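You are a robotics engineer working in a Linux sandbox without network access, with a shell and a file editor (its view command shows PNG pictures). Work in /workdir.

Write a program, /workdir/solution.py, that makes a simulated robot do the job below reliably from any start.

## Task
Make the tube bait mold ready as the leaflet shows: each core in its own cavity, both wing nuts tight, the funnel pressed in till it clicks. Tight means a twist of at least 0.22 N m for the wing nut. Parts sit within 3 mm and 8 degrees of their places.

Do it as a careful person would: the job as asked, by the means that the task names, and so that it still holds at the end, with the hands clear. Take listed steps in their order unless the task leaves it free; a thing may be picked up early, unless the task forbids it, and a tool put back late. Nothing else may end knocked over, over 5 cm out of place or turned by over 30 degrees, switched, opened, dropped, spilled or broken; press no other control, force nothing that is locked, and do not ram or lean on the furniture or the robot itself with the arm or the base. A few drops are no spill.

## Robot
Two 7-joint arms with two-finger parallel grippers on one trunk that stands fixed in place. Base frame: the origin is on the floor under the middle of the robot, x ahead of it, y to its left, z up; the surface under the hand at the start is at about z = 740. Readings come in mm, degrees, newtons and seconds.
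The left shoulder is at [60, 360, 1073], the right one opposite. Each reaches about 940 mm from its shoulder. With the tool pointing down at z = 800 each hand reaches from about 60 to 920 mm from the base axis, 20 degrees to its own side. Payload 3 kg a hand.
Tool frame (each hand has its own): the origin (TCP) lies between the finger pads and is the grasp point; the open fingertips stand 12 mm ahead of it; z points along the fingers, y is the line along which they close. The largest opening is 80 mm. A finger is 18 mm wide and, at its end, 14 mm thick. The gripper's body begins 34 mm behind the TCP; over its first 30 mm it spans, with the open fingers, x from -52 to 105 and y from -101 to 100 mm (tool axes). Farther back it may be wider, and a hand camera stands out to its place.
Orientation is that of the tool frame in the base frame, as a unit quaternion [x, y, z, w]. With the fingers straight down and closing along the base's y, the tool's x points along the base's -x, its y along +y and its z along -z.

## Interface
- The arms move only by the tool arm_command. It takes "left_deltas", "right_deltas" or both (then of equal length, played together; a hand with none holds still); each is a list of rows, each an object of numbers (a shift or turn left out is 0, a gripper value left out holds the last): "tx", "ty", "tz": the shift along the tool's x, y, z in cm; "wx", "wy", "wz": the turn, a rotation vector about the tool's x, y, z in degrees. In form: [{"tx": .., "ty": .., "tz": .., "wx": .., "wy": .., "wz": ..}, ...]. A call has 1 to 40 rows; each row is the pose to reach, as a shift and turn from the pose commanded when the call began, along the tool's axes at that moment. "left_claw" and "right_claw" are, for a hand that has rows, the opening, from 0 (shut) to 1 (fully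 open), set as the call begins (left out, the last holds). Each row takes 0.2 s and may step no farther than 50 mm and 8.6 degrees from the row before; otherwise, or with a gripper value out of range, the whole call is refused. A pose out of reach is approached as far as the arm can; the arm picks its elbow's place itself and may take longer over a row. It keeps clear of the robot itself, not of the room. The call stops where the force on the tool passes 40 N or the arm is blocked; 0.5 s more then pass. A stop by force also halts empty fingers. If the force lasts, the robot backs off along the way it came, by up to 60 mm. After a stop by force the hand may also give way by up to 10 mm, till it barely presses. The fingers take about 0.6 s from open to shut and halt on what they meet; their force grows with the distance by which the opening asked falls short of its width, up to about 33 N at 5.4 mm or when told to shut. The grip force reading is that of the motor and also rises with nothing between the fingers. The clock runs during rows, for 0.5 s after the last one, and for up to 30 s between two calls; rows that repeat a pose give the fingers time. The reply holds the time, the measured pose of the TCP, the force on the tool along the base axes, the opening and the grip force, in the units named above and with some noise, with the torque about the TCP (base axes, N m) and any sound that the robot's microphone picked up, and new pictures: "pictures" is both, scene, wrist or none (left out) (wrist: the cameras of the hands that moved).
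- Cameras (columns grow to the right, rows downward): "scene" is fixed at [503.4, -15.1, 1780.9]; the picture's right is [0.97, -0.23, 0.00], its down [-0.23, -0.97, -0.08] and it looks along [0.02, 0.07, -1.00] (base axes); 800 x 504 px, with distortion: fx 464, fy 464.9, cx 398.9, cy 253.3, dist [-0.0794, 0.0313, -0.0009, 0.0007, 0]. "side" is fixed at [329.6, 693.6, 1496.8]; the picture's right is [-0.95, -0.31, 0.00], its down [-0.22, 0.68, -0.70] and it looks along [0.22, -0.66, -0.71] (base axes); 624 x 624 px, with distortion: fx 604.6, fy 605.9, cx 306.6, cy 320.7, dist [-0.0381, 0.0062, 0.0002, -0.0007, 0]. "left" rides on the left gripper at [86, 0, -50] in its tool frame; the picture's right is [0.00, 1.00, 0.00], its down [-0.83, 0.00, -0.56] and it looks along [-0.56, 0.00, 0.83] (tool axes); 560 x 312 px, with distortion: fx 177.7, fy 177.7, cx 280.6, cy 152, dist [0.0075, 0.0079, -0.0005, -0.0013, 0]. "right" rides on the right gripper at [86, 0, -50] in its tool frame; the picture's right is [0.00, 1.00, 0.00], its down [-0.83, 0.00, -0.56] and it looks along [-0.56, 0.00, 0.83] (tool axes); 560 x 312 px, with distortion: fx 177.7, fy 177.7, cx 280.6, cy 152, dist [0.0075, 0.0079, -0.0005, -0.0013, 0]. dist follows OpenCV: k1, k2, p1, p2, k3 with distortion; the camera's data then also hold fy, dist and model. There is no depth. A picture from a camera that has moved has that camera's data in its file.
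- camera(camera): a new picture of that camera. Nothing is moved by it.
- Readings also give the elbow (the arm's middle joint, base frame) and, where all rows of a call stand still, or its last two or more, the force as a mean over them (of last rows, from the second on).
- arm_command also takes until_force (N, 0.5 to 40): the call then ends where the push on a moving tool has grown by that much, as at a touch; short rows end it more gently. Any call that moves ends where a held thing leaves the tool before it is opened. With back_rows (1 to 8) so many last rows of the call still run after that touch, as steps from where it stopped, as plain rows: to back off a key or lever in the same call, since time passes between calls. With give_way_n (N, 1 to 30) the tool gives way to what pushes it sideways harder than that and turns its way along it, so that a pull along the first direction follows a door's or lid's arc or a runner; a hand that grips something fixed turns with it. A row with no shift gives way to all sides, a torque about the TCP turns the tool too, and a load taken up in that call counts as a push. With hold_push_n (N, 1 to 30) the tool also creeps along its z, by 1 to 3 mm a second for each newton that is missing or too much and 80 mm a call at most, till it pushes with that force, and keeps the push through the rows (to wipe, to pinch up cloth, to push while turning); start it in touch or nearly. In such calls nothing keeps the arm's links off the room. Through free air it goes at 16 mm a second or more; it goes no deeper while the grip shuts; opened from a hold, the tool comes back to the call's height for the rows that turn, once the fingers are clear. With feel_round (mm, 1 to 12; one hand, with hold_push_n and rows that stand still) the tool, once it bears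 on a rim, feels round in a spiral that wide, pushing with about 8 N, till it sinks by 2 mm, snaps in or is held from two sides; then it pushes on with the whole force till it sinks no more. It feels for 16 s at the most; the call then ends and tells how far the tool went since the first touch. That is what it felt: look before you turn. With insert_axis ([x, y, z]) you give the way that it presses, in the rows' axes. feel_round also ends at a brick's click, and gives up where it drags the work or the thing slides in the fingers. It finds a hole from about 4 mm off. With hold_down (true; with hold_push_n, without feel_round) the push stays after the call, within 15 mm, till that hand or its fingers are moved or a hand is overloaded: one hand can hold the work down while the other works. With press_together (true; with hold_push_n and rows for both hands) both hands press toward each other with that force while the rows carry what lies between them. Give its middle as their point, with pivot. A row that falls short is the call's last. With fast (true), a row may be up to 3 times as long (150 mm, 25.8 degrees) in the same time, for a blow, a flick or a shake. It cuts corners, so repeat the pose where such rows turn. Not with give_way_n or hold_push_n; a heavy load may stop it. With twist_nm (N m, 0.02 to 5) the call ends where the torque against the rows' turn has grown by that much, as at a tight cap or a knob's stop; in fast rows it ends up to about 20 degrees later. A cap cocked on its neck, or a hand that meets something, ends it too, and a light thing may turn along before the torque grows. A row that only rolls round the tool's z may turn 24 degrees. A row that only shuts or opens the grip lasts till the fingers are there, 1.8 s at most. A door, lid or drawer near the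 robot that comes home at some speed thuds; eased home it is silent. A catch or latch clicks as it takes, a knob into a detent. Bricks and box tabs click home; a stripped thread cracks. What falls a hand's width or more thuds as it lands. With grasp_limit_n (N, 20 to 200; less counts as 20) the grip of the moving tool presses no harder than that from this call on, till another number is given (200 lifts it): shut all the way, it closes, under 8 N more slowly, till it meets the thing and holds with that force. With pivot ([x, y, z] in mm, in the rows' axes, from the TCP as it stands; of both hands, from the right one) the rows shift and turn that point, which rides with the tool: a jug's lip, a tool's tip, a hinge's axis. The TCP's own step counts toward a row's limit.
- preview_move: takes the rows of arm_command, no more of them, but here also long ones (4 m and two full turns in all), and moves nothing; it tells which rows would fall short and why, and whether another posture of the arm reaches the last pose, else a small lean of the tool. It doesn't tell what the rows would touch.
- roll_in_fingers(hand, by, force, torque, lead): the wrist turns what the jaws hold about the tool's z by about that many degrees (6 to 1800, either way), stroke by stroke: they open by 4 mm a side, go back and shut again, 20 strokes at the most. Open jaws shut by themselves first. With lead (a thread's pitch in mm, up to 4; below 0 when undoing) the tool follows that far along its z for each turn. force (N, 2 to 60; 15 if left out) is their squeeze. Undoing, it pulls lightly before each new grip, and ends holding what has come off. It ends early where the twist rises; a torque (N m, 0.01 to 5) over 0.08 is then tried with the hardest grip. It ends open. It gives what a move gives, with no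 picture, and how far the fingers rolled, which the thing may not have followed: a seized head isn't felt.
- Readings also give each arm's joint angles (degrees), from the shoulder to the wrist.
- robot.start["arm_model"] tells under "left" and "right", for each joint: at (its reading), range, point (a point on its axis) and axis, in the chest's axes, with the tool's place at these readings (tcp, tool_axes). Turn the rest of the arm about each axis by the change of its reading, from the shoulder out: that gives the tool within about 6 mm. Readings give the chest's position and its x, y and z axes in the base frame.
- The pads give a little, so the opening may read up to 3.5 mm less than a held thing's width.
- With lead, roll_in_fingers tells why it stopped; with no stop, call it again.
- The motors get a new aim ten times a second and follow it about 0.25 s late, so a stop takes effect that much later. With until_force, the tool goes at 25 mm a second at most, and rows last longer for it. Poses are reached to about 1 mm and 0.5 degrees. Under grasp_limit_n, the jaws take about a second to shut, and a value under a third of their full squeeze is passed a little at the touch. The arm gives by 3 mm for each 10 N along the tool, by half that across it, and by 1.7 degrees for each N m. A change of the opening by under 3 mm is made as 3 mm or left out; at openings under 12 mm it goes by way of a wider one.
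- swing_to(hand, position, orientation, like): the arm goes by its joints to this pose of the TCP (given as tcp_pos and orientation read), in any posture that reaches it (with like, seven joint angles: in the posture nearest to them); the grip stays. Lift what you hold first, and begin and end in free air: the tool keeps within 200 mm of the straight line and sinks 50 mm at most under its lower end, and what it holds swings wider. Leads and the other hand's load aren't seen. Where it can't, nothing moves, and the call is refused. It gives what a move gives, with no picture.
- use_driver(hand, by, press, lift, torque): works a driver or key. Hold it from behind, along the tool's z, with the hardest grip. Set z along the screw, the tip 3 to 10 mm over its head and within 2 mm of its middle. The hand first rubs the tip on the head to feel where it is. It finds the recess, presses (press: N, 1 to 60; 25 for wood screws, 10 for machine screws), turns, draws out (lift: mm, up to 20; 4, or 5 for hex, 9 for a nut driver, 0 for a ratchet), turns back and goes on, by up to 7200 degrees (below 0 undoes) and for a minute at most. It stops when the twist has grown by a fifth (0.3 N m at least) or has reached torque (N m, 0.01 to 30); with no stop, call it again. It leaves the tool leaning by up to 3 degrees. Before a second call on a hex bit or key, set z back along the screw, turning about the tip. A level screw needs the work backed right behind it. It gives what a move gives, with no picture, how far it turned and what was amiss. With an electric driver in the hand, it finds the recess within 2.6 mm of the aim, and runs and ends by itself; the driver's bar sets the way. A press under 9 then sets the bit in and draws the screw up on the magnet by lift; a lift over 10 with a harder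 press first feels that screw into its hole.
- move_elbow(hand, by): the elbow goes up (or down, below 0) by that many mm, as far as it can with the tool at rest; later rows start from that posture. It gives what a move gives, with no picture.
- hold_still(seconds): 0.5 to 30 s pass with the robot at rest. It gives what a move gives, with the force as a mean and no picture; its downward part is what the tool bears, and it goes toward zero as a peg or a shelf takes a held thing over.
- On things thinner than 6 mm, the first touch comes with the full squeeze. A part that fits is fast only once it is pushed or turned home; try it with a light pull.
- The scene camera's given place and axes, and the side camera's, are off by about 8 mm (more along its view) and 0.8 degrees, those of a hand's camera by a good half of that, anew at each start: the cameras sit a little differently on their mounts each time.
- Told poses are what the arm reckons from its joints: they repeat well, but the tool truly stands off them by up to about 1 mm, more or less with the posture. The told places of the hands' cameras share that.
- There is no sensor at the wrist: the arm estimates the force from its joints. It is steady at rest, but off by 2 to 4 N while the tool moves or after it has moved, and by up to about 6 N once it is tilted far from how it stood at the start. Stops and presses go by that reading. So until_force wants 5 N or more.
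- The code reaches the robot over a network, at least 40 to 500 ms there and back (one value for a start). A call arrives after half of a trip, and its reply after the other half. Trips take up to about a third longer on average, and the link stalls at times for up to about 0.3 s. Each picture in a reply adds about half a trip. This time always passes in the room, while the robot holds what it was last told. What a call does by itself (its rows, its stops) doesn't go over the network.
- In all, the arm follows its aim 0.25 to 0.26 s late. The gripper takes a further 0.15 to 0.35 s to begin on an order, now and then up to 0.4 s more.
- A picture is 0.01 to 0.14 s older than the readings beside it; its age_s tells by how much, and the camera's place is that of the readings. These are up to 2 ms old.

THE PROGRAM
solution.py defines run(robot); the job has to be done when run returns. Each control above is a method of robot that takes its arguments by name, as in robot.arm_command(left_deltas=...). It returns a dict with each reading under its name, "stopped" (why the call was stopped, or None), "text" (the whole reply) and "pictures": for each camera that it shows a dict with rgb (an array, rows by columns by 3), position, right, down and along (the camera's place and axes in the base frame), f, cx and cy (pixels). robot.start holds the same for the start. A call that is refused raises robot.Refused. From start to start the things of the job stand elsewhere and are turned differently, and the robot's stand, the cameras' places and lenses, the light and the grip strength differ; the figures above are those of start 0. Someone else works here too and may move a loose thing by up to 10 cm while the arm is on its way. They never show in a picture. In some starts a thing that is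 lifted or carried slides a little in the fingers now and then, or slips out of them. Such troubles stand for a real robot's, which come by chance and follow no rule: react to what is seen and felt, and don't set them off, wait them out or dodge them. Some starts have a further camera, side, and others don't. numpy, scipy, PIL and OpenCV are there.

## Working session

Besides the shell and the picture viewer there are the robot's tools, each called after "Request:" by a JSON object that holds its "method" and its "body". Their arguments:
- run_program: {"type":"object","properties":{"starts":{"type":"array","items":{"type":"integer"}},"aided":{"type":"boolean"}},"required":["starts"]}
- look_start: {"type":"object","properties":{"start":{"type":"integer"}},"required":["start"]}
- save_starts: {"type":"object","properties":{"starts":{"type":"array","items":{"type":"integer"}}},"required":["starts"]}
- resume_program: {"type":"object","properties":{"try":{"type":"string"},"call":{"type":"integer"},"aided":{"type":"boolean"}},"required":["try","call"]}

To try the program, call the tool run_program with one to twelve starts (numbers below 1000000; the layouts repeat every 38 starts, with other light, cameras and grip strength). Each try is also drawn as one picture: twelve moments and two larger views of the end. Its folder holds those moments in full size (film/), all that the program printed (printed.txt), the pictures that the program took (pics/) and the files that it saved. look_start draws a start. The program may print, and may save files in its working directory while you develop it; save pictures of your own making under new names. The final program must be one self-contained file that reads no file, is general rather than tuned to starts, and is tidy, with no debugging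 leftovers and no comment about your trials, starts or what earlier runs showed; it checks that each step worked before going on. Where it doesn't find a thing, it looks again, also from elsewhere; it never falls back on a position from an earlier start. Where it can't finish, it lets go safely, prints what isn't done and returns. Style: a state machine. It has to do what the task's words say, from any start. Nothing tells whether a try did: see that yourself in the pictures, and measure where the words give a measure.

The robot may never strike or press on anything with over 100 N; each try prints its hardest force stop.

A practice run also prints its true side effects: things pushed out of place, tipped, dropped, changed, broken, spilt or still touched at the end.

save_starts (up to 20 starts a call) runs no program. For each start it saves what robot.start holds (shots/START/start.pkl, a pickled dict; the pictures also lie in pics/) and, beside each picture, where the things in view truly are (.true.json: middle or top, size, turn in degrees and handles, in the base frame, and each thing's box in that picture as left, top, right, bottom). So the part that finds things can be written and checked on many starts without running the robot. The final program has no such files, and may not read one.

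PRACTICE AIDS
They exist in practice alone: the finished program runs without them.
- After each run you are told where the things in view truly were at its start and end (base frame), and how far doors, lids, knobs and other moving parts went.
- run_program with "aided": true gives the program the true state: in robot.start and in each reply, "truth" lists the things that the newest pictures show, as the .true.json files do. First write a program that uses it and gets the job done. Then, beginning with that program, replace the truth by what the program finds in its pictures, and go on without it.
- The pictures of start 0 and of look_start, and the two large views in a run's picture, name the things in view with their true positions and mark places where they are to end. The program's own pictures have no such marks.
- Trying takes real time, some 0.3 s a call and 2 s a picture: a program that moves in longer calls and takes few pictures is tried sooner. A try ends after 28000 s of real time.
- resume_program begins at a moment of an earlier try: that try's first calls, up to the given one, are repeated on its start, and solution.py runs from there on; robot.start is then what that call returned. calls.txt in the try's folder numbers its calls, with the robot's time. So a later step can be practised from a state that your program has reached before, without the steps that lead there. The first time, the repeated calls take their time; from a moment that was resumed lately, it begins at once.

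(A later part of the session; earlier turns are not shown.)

```bash
cd /workdir && sed -n 1540,1800p solution.py
```

```text
    def sticking_out(self):
        """The things that sit in the mold and are not part of its shape."""
        return [task.sitting for task in self.tasks
                if task.sitting and (self.mold.kind is MOLD or task.kind in (NUT, FUNNEL))]

    def things(self, *without):
        things = [self.leaflet, self.mold, self.rack] + self.loose + self.sticking_out()
        return [thing for thing in things if thing and thing not in without]

    def room(self, *without):
        lid_astray = self.task.kind is LID and self.lost_at is not None
        return Room(self.things(*without), TABLE + 105 * lid_astray)

    def floor(self, without=None):
        """A chart of the flat tops on which a thing may lie."""
        slabs = [thing for thing in self.things(without) if thing.kind in (LID, RACK)]
        return heights(self.mold.solids[:2] + [thing.solids[0] for thing in slabs])

    def within(self, reach):
        """The chart's cells on the table that lie so near to a shoulder."""
        places = chart_places()
        nearest = np.min([np.linalg.norm(places - arm.chain.shoulder[:2], axis=2) for arm in self.arms], 0)
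        return self.area * (nearest < reach)

    def planner(self, thing, room=None):
        task = next(task for task in [self.task] + self.tasks if task.kind is thing.kind)
        return Planner(task.kind, self.arms, room or self.room(thing), self.area, self.mold.pose @ task.seat, self.rng)

    def replan(self, favourite=None):
        """Plans the next move of the thing in view. Nothing is seated before its turn."""
        thing = self.thing
        early = thing.kind is not self.task.kind or thing.kind is LID and not self.reviewed
        self.plan = self.planner(thing).plan(thing.pose, favourite, 0.7 * self.unrest, int(early), not self.task.moves)

    def hindrance(self):
        """A loose thing that had better be moved first, as it leaves no way or only a poor one to take this one."""
        if self.plan and not (self.plan.grasp.loose and self.plan.cost > POOR_COST):
            return None
        thing = self.thing
        for other in sorted(self.loose, key=lambda other: math.dist(other.centre, thing.centre))[1:4]:
            if math.dist(other.centre, thing.centre) < 140 + other.kind.radius:
                plan = self.planner(thing, self.room(thing, other)).plan(thing.pose)
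                if plan and not (self.plan and plan.grasp.loose and plan.cost > self.plan.cost - 1.5):
                    return other
        return None

    def hemmed_in(self, lid):
        """A thing for a later step that had better be moved now, as it is hard to get at once the mold is closed."""
        for thing in (thing for thing in self.loose if thing.kind in (NUT, FUNNEL)):
            closed = Room(self.things(thing, lid) + [Thing(CLOSED_MOLD, self.mold.pose)])
            later = self.planner(thing, closed).plan(thing.pose, patient=False)
            if not later or later.grasp.loose:
                now = self.planner(thing).plan(thing.pose, fewest=1)
                if now and not (later and now.grasp.loose and now.cost > later.cost - 0.2):
                    return thing
        return None

    def doubt(self, condition, otherwise):
        """As require; a match at this place then counts for less in later searches."""
        if not condition:
            self.doubted.append(self.thing)
        require(condition, otherwise)

    def sight_mold(self, views, before=()):
        """The mold's pose as the arm in use sees it in these views, past the solids before it."""
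        hidden = list(before) + [solid for thing in self.sticking_out() for solid in thing.solids]
        return refine(self.mold.kind.shape, self.arm.mold, [view.without(hidden) for view in views],
                      (0.7, 0.7, 0.5, 0.1, 0.1, 0.2), reaches=(3, 2, 2))

    def sight_pin(self, close):
        """The loose pin in close views. In the hand's shadow it may hardly show; then the survey's count, too."""
        pin, floor = self.thing, self.floor(self.thing)
        views = [view.besides(self.things(pin)) for view in close + best_views(self.views, pin.centre, 3)]
        seen = locate_again(pin, floor, views[:len(close)])
        if seen.quality < SURE:
            seen = max(seen, locate_again(pin, floor, views), key=lambda match: match.quality)
        return seen

    def holding(self):
        if self.held is None:
            return False
        grasp = self.plan.grasp
        return self.arm.opening > 3 if grasp.loose else abs(self.arm.opening + 0.6 - grasp.width) < 2.5

    # ------------------------------------------------------------ getting about

    def use(self, arm):
        """Gets the other arm out of this one's way."""
        if arm is not self.arm:
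            self.park()
            self.arm = arm

    def nearest_arm(self, thing):
        return min(self.arms, key=lambda arm: math.dist(arm.chain.shoulder, thing.centre))

    def park(self):
        self.travel(self.arm.park)
        if self.arm.swivel > 8:
            self.arm.swing_to_park()

    def travel(self, goal, opening=WIDE):
        arm = self.arm
        if arm.swivel > 80 and self.held is None and goal is not arm.park:
            self.park()
        if arm.swivel > 25:
            arm.raise_elbow()
        if self.held is None:
            route = self.room().route(arm, arm.pose, goal, opening)
        else:
            route = self.room(self.thing).route(arm, arm.pose, goal, arm.opening, Thing(self.thing.kind, self.held))
        require(route, 'there is no way for the arm')
        if self.held is None and abs(arm.opening - opening) > 3:
            arm.grip(opening)
        arrived = arm.follow(route)
        require(self.held is None or self.holding(), 'it has slipped')
        require(arrived, 'the arm did not get there')

    def let_go(self, opening):
        """Opens the fingers and rises till they could open fully."""
        arm = self.arm
        arm.grip(min(opening, WIDE))
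        self.held = None
        height = max(BACK_OFF, self.room().depth(arm.pose[None], 0, WIDE)[0] + 8)
        require(arm.slide(backed_off(arm.pose, height), 6), 'the hand did not come clear')

    def look_round(self, target, distance, count, pitch=0, yaw=None):
        """Views of a target from so many different sides."""
        arm, room, views = self.arm, self.room(), []
        poses, costs = room.viewpoints(arm, target, distance, pitch)
        yaws = arm.chain.yaw_of(poses)
        costs += self.rng.uniform(0, 0.3 * self.unrest, len(costs))
        for _ in range(count):
            turning = np.abs(yaws - arm.chain.yaw_of(arm.pose)) / 250 if yaw is None else np.abs(yaws - yaw) / 60
            order = np.argsort(costs + turning)[:8]
            best = next((k for k in order if np.isfinite(costs[k]) and room.route(arm, arm.pose, poses[k], WIDE)), None)
            if best is not None:
                self.travel(poses[best])
                views.append(arm.look())
                costs += 4 * np.clip(1 - np.abs(wrap(yaws - yaws[best])) / 80, 0, None)
        return views

    def look_at_mold(self, count):
        views = self.look_round(spot(self.mold.pose, PLATE * Z), 145, count)
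        require(views, 'the mold is out of reach')
        return views

    def look_again(self):
        """Views from just where the arm took its first ones, in which what has come since stands out."""
        arm, room, views = self.arm, self.room(), []
        for first in arm.first_views:
            if room.depth(first.tool[None], WIDE, WIDE) < -5 and room.route(arm, arm.pose, first.tool, WIDE):
                self.travel(first.tool)
                views.append(arm.look())
                views[-1].earlier = first
        return views

    # ------------------------------------------------------------ states: finding

    def explore(self):
        """Looks over the table from high up for its extent and for the leaflet, which the arms have to avoid."""
        views = []
        self.use(self.arms[1])
        for arm in self.arms:
            self.use(arm)
            ahead, own = 60 * (self.task.setbacks % 3), []
            for inward, yaw in (0, -30), (210, -10), (420, 0):
                place = arm.park[:3, 3] + (ahead + 40, -inward * arm.outward, 0)
                self.travel(pose(place, tool_axes(yaw * arm.outward)))
                own.append(arm.look())
            arm.camera.learn_table(own)
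            views += own
        mosaic = Mosaic(views, TABLE + 8)
        self.area = table_area(mosaic)
        require(self.area.any(), 'the table is not in sight')
        leaflet = find_leaflet(mosaic, self.area)
        require(leaflet.quality > CLEAR, 'the leaflet is not in sight')
        self.leaflet = leaflet
        return State.SURVEY

    def survey(self):
        """Takes pictures of all the table within reach, each time from somewhat other places.

        A pin is hard to tell from the mold, so every other search for one repeats the first pictures.
        """
        places = chart_places()[self.within(900) > 0]
        xs, ys = (spaced(low + 100, high - 100, 250) for low, high in zip(places.min(0), places.max(0)))
        targets = grid(xs, ys, (TABLE,))
        targets[:, :2] += self.rng.uniform(-20, 20, (len(targets), 2)) * self.unrest
        targets = targets[self.room().leaflet_gap(targets) > 0]
        middle, self.views = np.clip(np.median(targets[:, 1]), -100, 100), []
        repeat = self.task.kind is PIN and self.task.setbacks % 2
        for arm in sorted(self.arms, key=lambda arm: arm is not self.arm):
            self.use(arm)
            own = [target for target in targets if (target[1] > middle) == (arm.outward > 0)]
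            if repeat:
                views = self.look_again()
            else:
                views = [view for target in own for view in self.look_round(target, 280, 1, 18, 0)]
            if arm.mold is None:
                require(views, 'the table is out of reach')
                arm.camera.learn_mount(views)
            self.views += views
        if any(arm.mold is None for arm in self.arms):
            return State.CALIBRATE
        if not repeat:
            self.use(self.nearest_arm(self.mold))
            self.views += self.look_at_mold(3)
        return State.FIND

    def calibrate(self):
        """Finds the mold, and with it how each hand's camera really sits."""
        mosaic = Mosaic(self.views, TABLE + 8)
        self.area = table_area(mosaic)
        mold = find_slab(MOLD, mosaic, self.area, [self.leaflet])
        require(mold.quality > FAINT, 'the mold is not in sight')
        self.mold = mold
        for arm in sorted(self.arms, key=lambda arm: arm is not self.arm):
            self.use(arm)
            close = self.look_at_mold(4)
            where = locate_resting(self.mold, TABLE, close).pose
            where[2, 3] = TABLE
            views = close + [view for view in self.views if view.camera is arm.camera]
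            where = refine(MOLD.shape, where, views, (5, 5, 0.02, 0.2, 0.2, 2), None, (6, 4, 3, 2, 2), [arm.camera])
            require(judge(MOLD, where, close).quality > CLEAR, 'the mold is not where it seemed to be')
            arm.mold = self.mold.pose = where
            self.views += close
        self.leaflet.pose = refine(LEAFLET.shape, self.leaflet.pose, self.views, (8, 8, 1, 0.1, 0.1, 2))
        return State.FIND

    def find(self):
        """Finds the loose things in the survey's pictures."""
        fixed = [self.leaflet, self.mold]
        close = best_views([view for view in self.views if view.camera is self.arm.camera], self.mold.centre, 3)
        for task in self.tasks:
            if task.moves and not task.sitting:
                self.note_seated(task, task.sighted(self.sight_mold(close), close))
        wanted = [task.kind for task in self.tasks if not task.sitting]
        mosaic = Mosaic(self.views, TABLE + 8)
        rack = find_slab(RACK, mosaic, self.area, fixed)
        self.rack = rack if rack.quality > CLEAR else self.rack
        lids = [find_lid(mosaic, self.area, fixed + [self.rack] * bool(self.rack))] if LID in wanted else []
        self.loose = [lid for lid in lids if lid.quality > FAINT]
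        floor = self.floor()
        area = cv2.erode(self.within(960), disc(8)) * (heights([carry(self.leaflet.pose, LEAFLET_STAND)]) <= TABLE)
        del mosaic
        mosaic = Mosaic(self.views, floor + 9)
        for kind in filter(wanted.count, CORES + [FUNNEL, NUT, PIN]):
            known = self.things(self.mold, self.rack) if kind in CORES else self.things()
            count = wanted.count(kind) + (14 if kind is PIN else 3)
            matches = list(find_parts(kind, count, mosaic, area, floor, known))
            for match in sorted(matches, key=self.likelihood, reverse=True):
                same = [other for other in self.loose if other.kind is kind]
                if (match.quality > FAINT and len(same) < wanted.count(kind)
                        and all(math.dist(other.centre, match.centre) > 12 for other in same)):
                    self.loose.append(match)
        if self.task.sitting or any(thing.kind is self.task.kind for thing in self.loose):
            self.lost_at = None
        early = [thing for thing in self.loose if thing.kind in CORES + [PIN]]
        for arm in self.arms:
            arm.first_views = arm.first_views or [view.wiped(early) for view in self.views if view.camera is arm.camera]
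        return State.CHOOSE
```

```bash
cd /workdir && sed -n 1800,2049p solution.py
```

```text
        return State.CHOOSE

    def likelihood(self, match):
        """A match counts for less where one has proved false, and far from where the thing was lost."""
        doubts = sum(other.kind is match.kind and math.dist(other.centre, match.centre) < 12 for other in self.doubted)
        away = 0 if self.lost_at is None else min(math.dist(match.centre, self.lost_at), 300)
        return match.quality - 0.15 * doubts - away / 2000

    def choose(self):
        """Takes up the first step of the leaflet that is not done, and plans its next move."""
        task = next((task for task in self.tasks if not task.done), None)
        if task is None:
            return State.LEAVE if self.reviewed else State.REVIEW
        self.task = task
        if task.sitting:
            return State.TIGHTEN if task.kind is NUT else State.PRESS
        seat = spot(self.mold.pose, task.seat[:3, 3])
        things = [thing for thing in self.loose if thing.kind is task.kind]
        require(things, 'it is not in sight')
        if self.thing not in things:
            self.thing = min(things, key=lambda thing: math.dist(thing.centre, seat) - 1000 * min(thing.quality, SURE))
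        if task.kind is LID and not self.reviewed and self.thing.centre[2] < TABLE + 12:
            self.thing = self.hemmed_in(self.thing)
            if self.thing is None:
                return State.REVIEW
        self.replan()
        hindrance = self.hindrance()
        if hindrance:
            self.thing = hindrance
            self.replan()
        return State.INSPECT

    def inspect(self):
        """Looks at the thing from close by with the arm that is to take it, and plans with what that shows."""
        thing = self.thing
        self.use(self.plan.arm if self.plan else self.nearest_arm(thing))
        views = self.look_round(thing.centre, 125 + thing.kind.radius / 2, 2 + (self.task.setbacks > 1))
        self.doubt(views, 'there is no place to look at it from')
        seen = self.sight_pin(views) if thing.kind is PIN else locate_again(thing, self.floor(thing), views)
        self.doubt(seen.quality > CLEAR, 'it is not where it was seen')
        thing.pose = seen.pose
        self.replan(self.arm)
        self.doubt(self.plan, 'there is no way to take it')
        return State.PICK if self.plan.arm is self.arm else State.INSPECT

    # ------------------------------------------------------------ states: handling

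    def pick(self):
        """Makes sure from just above that the thing is still there, and takes it."""
        arm, thing, grasp = self.arm, self.thing, self.plan.grasp
        self.task.moves += 1
        require(self.task.moves < 7 + 3 * self.task.setbacks, 'it has been moved often and is no nearer to its seat')
        self.travel(backed_off(self.plan.pick, BACK_OFF), grasp.width + GAPE)
        views = [arm.look()]
        seen = refine(thing.kind.shape, thing.pose, views, (1, 1, 0.3, 0.3, 0.3, 1.5), pose(thing.centre))
        least = ABSENT if thing.kind is PIN else FAINT
        self.doubt(judge(thing.kind, seen, views).quality > least, 'it is no longer where it was')
        pick = seen @ inverse(thing.pose) @ self.plan.pick
        arm.lower(backed_off(pick, np.append(np.arange(BACK_OFF - 3, 7, -2.5), np.linspace(6, 0, 5))), 8)
        require(arm.pose[2, 3] - pick[2, 3] < 2.5, 'the fingers met something on their way down')
        skims_table = carry(pick, finger_points(0, 0))[:, 2].min() < TABLE + 2.2
        if skims_table or lies_flat(thing.kind, seen) and not grasp.loose:
            arm.lower(backed_off(arm.pose, -np.arange(0.7, 6, 0.7)), 5)
        arm.grip(0)
        self.held = inverse(arm.pose) @ pick @ inverse(grasp.tool)
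        self.held[1, 3] = inverse(grasp.tool)[1, 3]
        self.doubt(self.holding(), 'the fingers did not get hold of it as planned')
        return State.CARRY

    def carry(self):
        """Brings the thing over its seat, or over the place where it is to be put down."""
        plan, grasp = self.plan, inverse(self.held)
        if plan.seats:
            self.travel(raised(self.arm.mold @ inverse(self.mold.pose) @ plan.goal @ grasp, self.task.rim + 9))
        else:
            self.travel(raised(set_down_poses(self.thing.kind, plan.goal, grasp) @ grasp, 16))
        return State.SEAT if plan.seats else State.SET_DOWN

    def set_down(self):
        """Lowers the thing onto the table, to take it again in a better way."""
        self.arm.lower(raised(self.arm.pose, -np.arange(1.25, 21, 1.25)), 6)
        self.thing.pose = self.plan.goal
        self.let_go(self.arm.opening + GAPE)
        return State.CHOOSE if self.task.setbacks < SETBACKS else State.LEAVE

    def seat(self):
        """Lines the held thing up with its hole by sight, lowers it, and feels it in if it bears on the rim."""
        arm, task = self.arm, self.task
        for each in self.arms:
            each.clicked = False
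        for spiral in (3,) if task.kind is LID else (3, 5):
            view = arm.look()
            require(self.holding(), 'it has slipped')
            held = locate_held(task.kind, view.tool @ self.held, view)
            self.held = inverse(view.tool) @ held.pose
            goal = self.sight_mold([view], held.solids) @ inverse(self.mold.pose) @ self.plan.goal @ inverse(self.held)
            arm.slide(raised(goal, task.rim + 7), 3)
            arm.lower(raised(goal, np.arange(task.rim + 6, -4, -1.25)), 8)
            if arm.pose[2, 3] - goal[2, 3] > 1.5 and self.holding():
                arm.feel_in(spiral, 14)
            require(self.holding(), 'it has slipped')
            if arm.pose[2, 3] - goal[2, 3] < min(task.rim - 2, 4):
                self.let_go(arm.opening + GAPE)
                return State.CHECK
            arm.slide(raised(arm.pose, goal[2, 3] + task.rim + 9 - arm.pose[2, 3]), 3)
        raise Setback('it does not go in')

    def sight_seated(self):
        """The thing in its seat, as seen from where the hand is or else from two sides."""
        seen = self.task.sighted(self.arm.mold, [self.arm.look()])
        if not seen:
            views = self.look_round(spot(self.mold.pose, self.task.seat[:3, 3] + 15 * Z), 130, 2)
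            seen = self.task.sighted(self.arm.mold, views)
        return seen

    def check(self):
        """Looks whether the thing sits in its place."""
        seen = self.sight_seated()
        require(seen, 'it does not sit in its place')
        self.loose.remove(self.thing)
        self.note_seated(self.task, seen)
        return State.CHOOSE

    def note_seated(self, task, seen):
        task.sitting = seen
        if seen and seen.kind is LID:
            self.mold.kind, self.reviewed = CLOSED_MOLD, False

    def tighten(self):
        """Runs the wing nut down by half turns, holding it by its hub, till it is tight."""
        task, opening = self.task, 50
        hub = task.seat[:3, 3] + (18 - THREAD) * Z
        room, place = self.room(task.sitting), spot(self.mold.pose, hub)
        self.use(min(self.arms, key=lambda arm: (arm is not self.arm) + room.strain(
            arm, pose(place, tool_axes(arm.chain.middle_yaw(place) + np.arange(-90, 91, 30))), opening).max()))
        arm = self.arm
        last = arm.chain.middle_yaw(place) - 85
        first = last + 15 + (heading(task.sitting.pose) - last - 15) % 180
        self.travel(pose(place + BACK_OFF * Z, tool_axes(first)), opening)
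        views = [arm.look()]
        mold = self.sight_mold(views)
        task.sitting = task.sighted(mold, views)
        require(task.sitting, 'it is not on its stud')
        place, first = spot(mold, hub), first + wrap(2 * (heading(task.sitting.pose) - first)) / 2
        arm.slide(pose(place + BACK_OFF * Z, tool_axes(first)), 3)
        arm.lower(raised(pose(place, tool_axes(first)), np.linspace(BACK_OFF, 0, 16)), 8)
        require(arm.pose[2, 3] - place[2] < 2.5, 'the fingers met something on their way down')
        for _ in range(20):
            self.grip_hub()
            if not arm.roll(last, 8, 1.6, twist_nm=0.4) and self.draw_tight(opening):
                self.let_go(opening)
                task.sitting = self.sight_seated()
                require(task.sitting, 'it is not on its stud')
                task.fastened = True
                return State.CHOOSE
            arm.grip(opening)
            yaw = arm.chain.yaw_of(arm.pose)
            if yaw < last + 20:
                arm.slide(pose(place + 5 * Z, arm.pose[:3, :3]), 7)
                require(arm.roll(yaw + 180, 18), 'the fingers met something')
            arm.slide(pose(place, tool_axes(arm.chain.yaw_of(arm.pose))), 3)
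        raise Setback('it does not get tight')

    def grip_hub(self):
        self.arm.grip(0)
        require(11.5 < self.arm.opening < 20, 'the fingers did not get hold of its hub')

    def draw_tight(self, opening):
        """Turns the nut on in small steps; whether it then bears the full twist at rest."""
        arm = self.arm
        arm.grip(opening)
        slack = arm.twist()
        self.grip_hub()
        for _ in range(10):
            arm.roll(arm.chain.yaw_of(arm.pose) - 6, 6)
            if arm.twist() - slack > TIGHT:
                return True
        return False

    def press(self):
        """Presses the funnel down with the shut fingertips till it clicks."""
        arm, task = self.arm, self.task
        mouth = task.seat[:3, 3] + FUNNEL.shape.corners[:, 2].max() * Z
        yaw, pitch = grid(range(-180, 180, 15), (-20, -10, 0, 10, 20)).T
        poses = pose(spot(arm.mold, mouth), tool_axes(yaw, pitch)) @ pose(np.outer(9 * np.sign(pitch), X) - 12 * Z)
        grasps = [Grasp(pose(), 0, abs(lean) / 10) for lean in pitch]
        costs = awkwardness(self.room(task.sitting), arm, poses, grasps)
        costs += np.abs(arm.chain.yaw_of(poses) - arm.chain.yaw_of(arm.pose)) / 250
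        require(np.isfinite(costs.min()), 'its mouth is out of reach')
        touch = poses[costs.argmin()]
        self.travel(raised(touch, 12), 0)
        for force in (28, 33, 38):
            arm.slide(raised(touch, 4), 3)
            arm.lower(raised(touch, np.arange(3, -24, -0.8)), force)
            if any(arm.clicked for arm in self.arms):
                break
        self.let_go(0)
        require(any(arm.clicked for arm in self.arms), 'it does not click')
        task.fastened = True
        return State.CHOOSE

    def review(self):
        """Before the mold is closed, and at the end: looks whether all still sits in its place."""
        views = self.look_at_mold(2)
        mold = self.sight_mold(views)
        for task in [task for task in self.tasks if task.sitting in self.sticking_out()]:
            seen = task.sighted(mold, views) or task.sighted(mold, self.look_round(task.sitting.centre, 130, 2))
            task.sitting = seen
            if not seen or task.kind is NUT and seen.pose[2, 3] > (mold @ task.seat)[2, 3] - THREAD / 2:
                task.fastened = False
                raise Setback(f'the {task.name} is not in its place')
        self.reviewed = True
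        return State.CHOOSE

    # ------------------------------------------------------------ states: trouble and the end

    def recover(self):
        """Puts down what is still held and gets clear; then looks at everything anew, or gives up."""
        arm, self.reviewed = self.arm, False
        if self.held is not None:
            arm.grip(0)
        if self.held is not None and arm.opening > 3 and arm.pose[2, 3] > self.plan.pick[2, 3] + 8:
            plan = replace(self.plan, seats=False)
            self.plan = self.planner(self.thing).shift(plan.pick @ inverse(plan.grasp.tool), [plan])
            if self.plan:
                self.plan.grasp = replace(plan.grasp, loose=True)
                return State.CARRY
            self.plan = plan
            arm.lower(raised(arm.pose, -np.arange(1.5, 120, 1.5)), 6)
        try:
            dropped = self.held is not None
            self.let_go(arm.opening + GAPE * (arm.read('grasp_force') > 5))
            if dropped:
                self.lost_at = arm.pose[:3, 3]
            self.park()
        except Setback:
            require(arm.slide(raised(arm.pose, max(TABLE + 140 - arm.pose[2, 3], 0)), 8), 'the hand is stuck')
            arm.swing_to_park()
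        if self.task.setbacks >= SETBACKS:
            return State.LEAVE
        return State.SURVEY if self.leaflet else State.EXPLORE

    def leave(self):
        """Takes the hands clear of the work."""
        self.park()
        return State.END


def run(robot):
    Job(robot).run()
```

View /workdir/runs/041_start333/film.png

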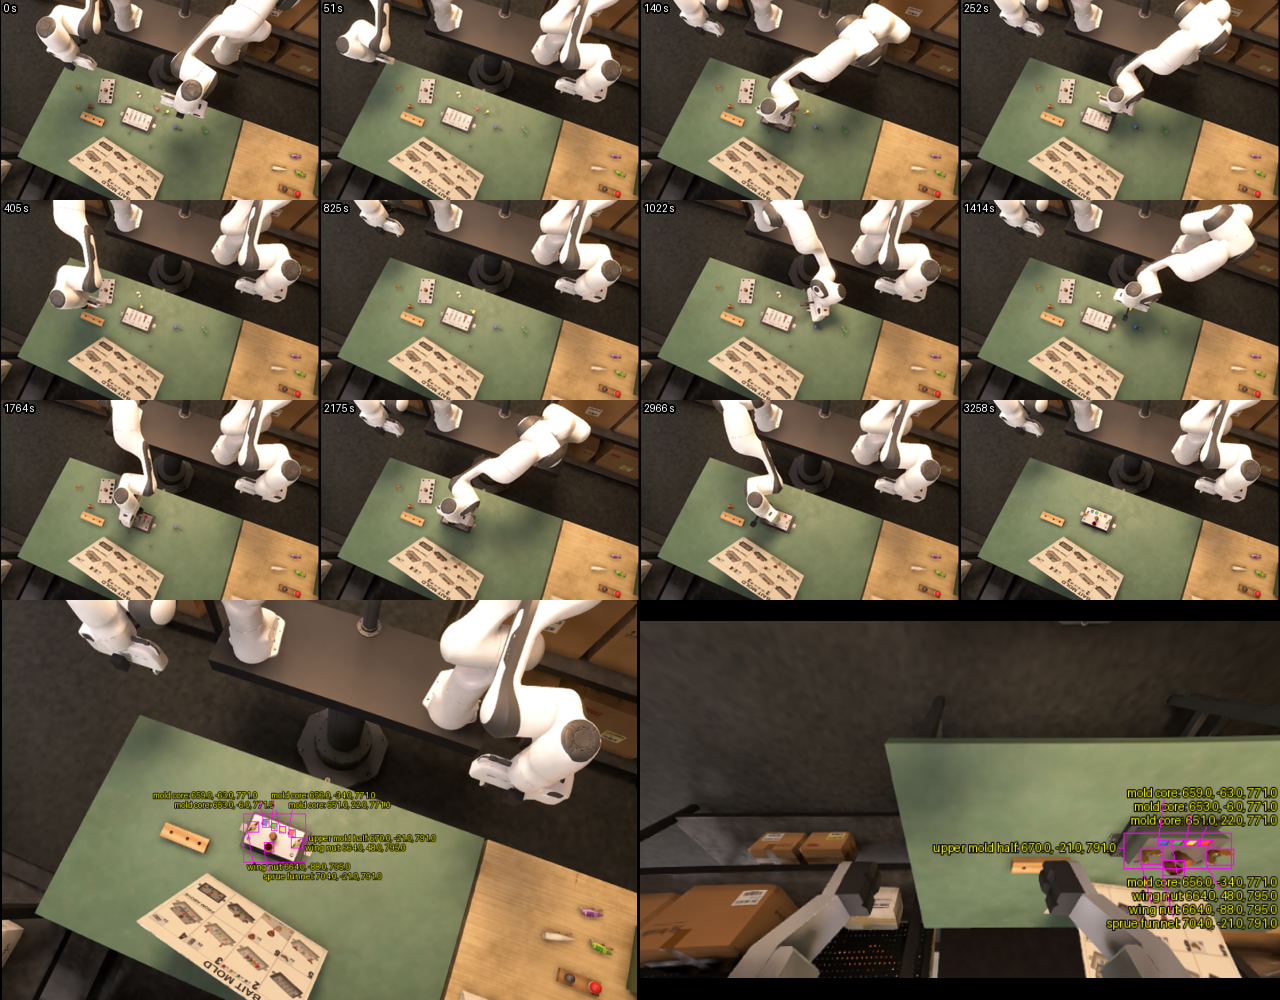

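View /workdir/runs/041_start337/film.png

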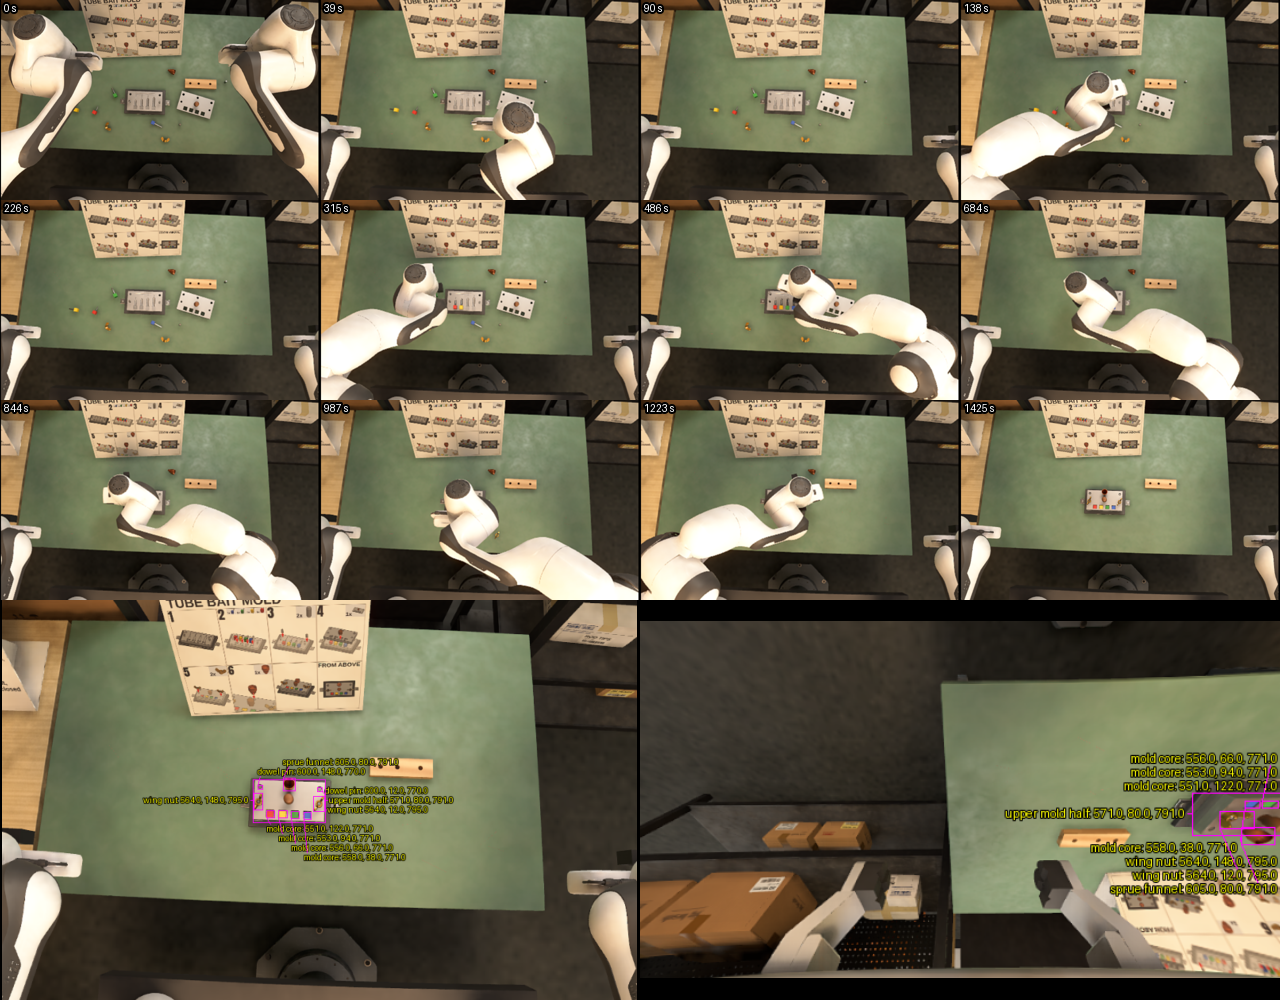

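```bash
cd /workdir && python3 -m py_compile solution.py && cmp solution.py runs/041_start337/solution.py && echo "solution.py is the file last run"; grep -l -E "not where it was seen|no longer where" runs/03[789]_*/printed.txt runs/04[01]_*/printed.txt | wc -l
```

```text
solution.py is the file last run
14
```

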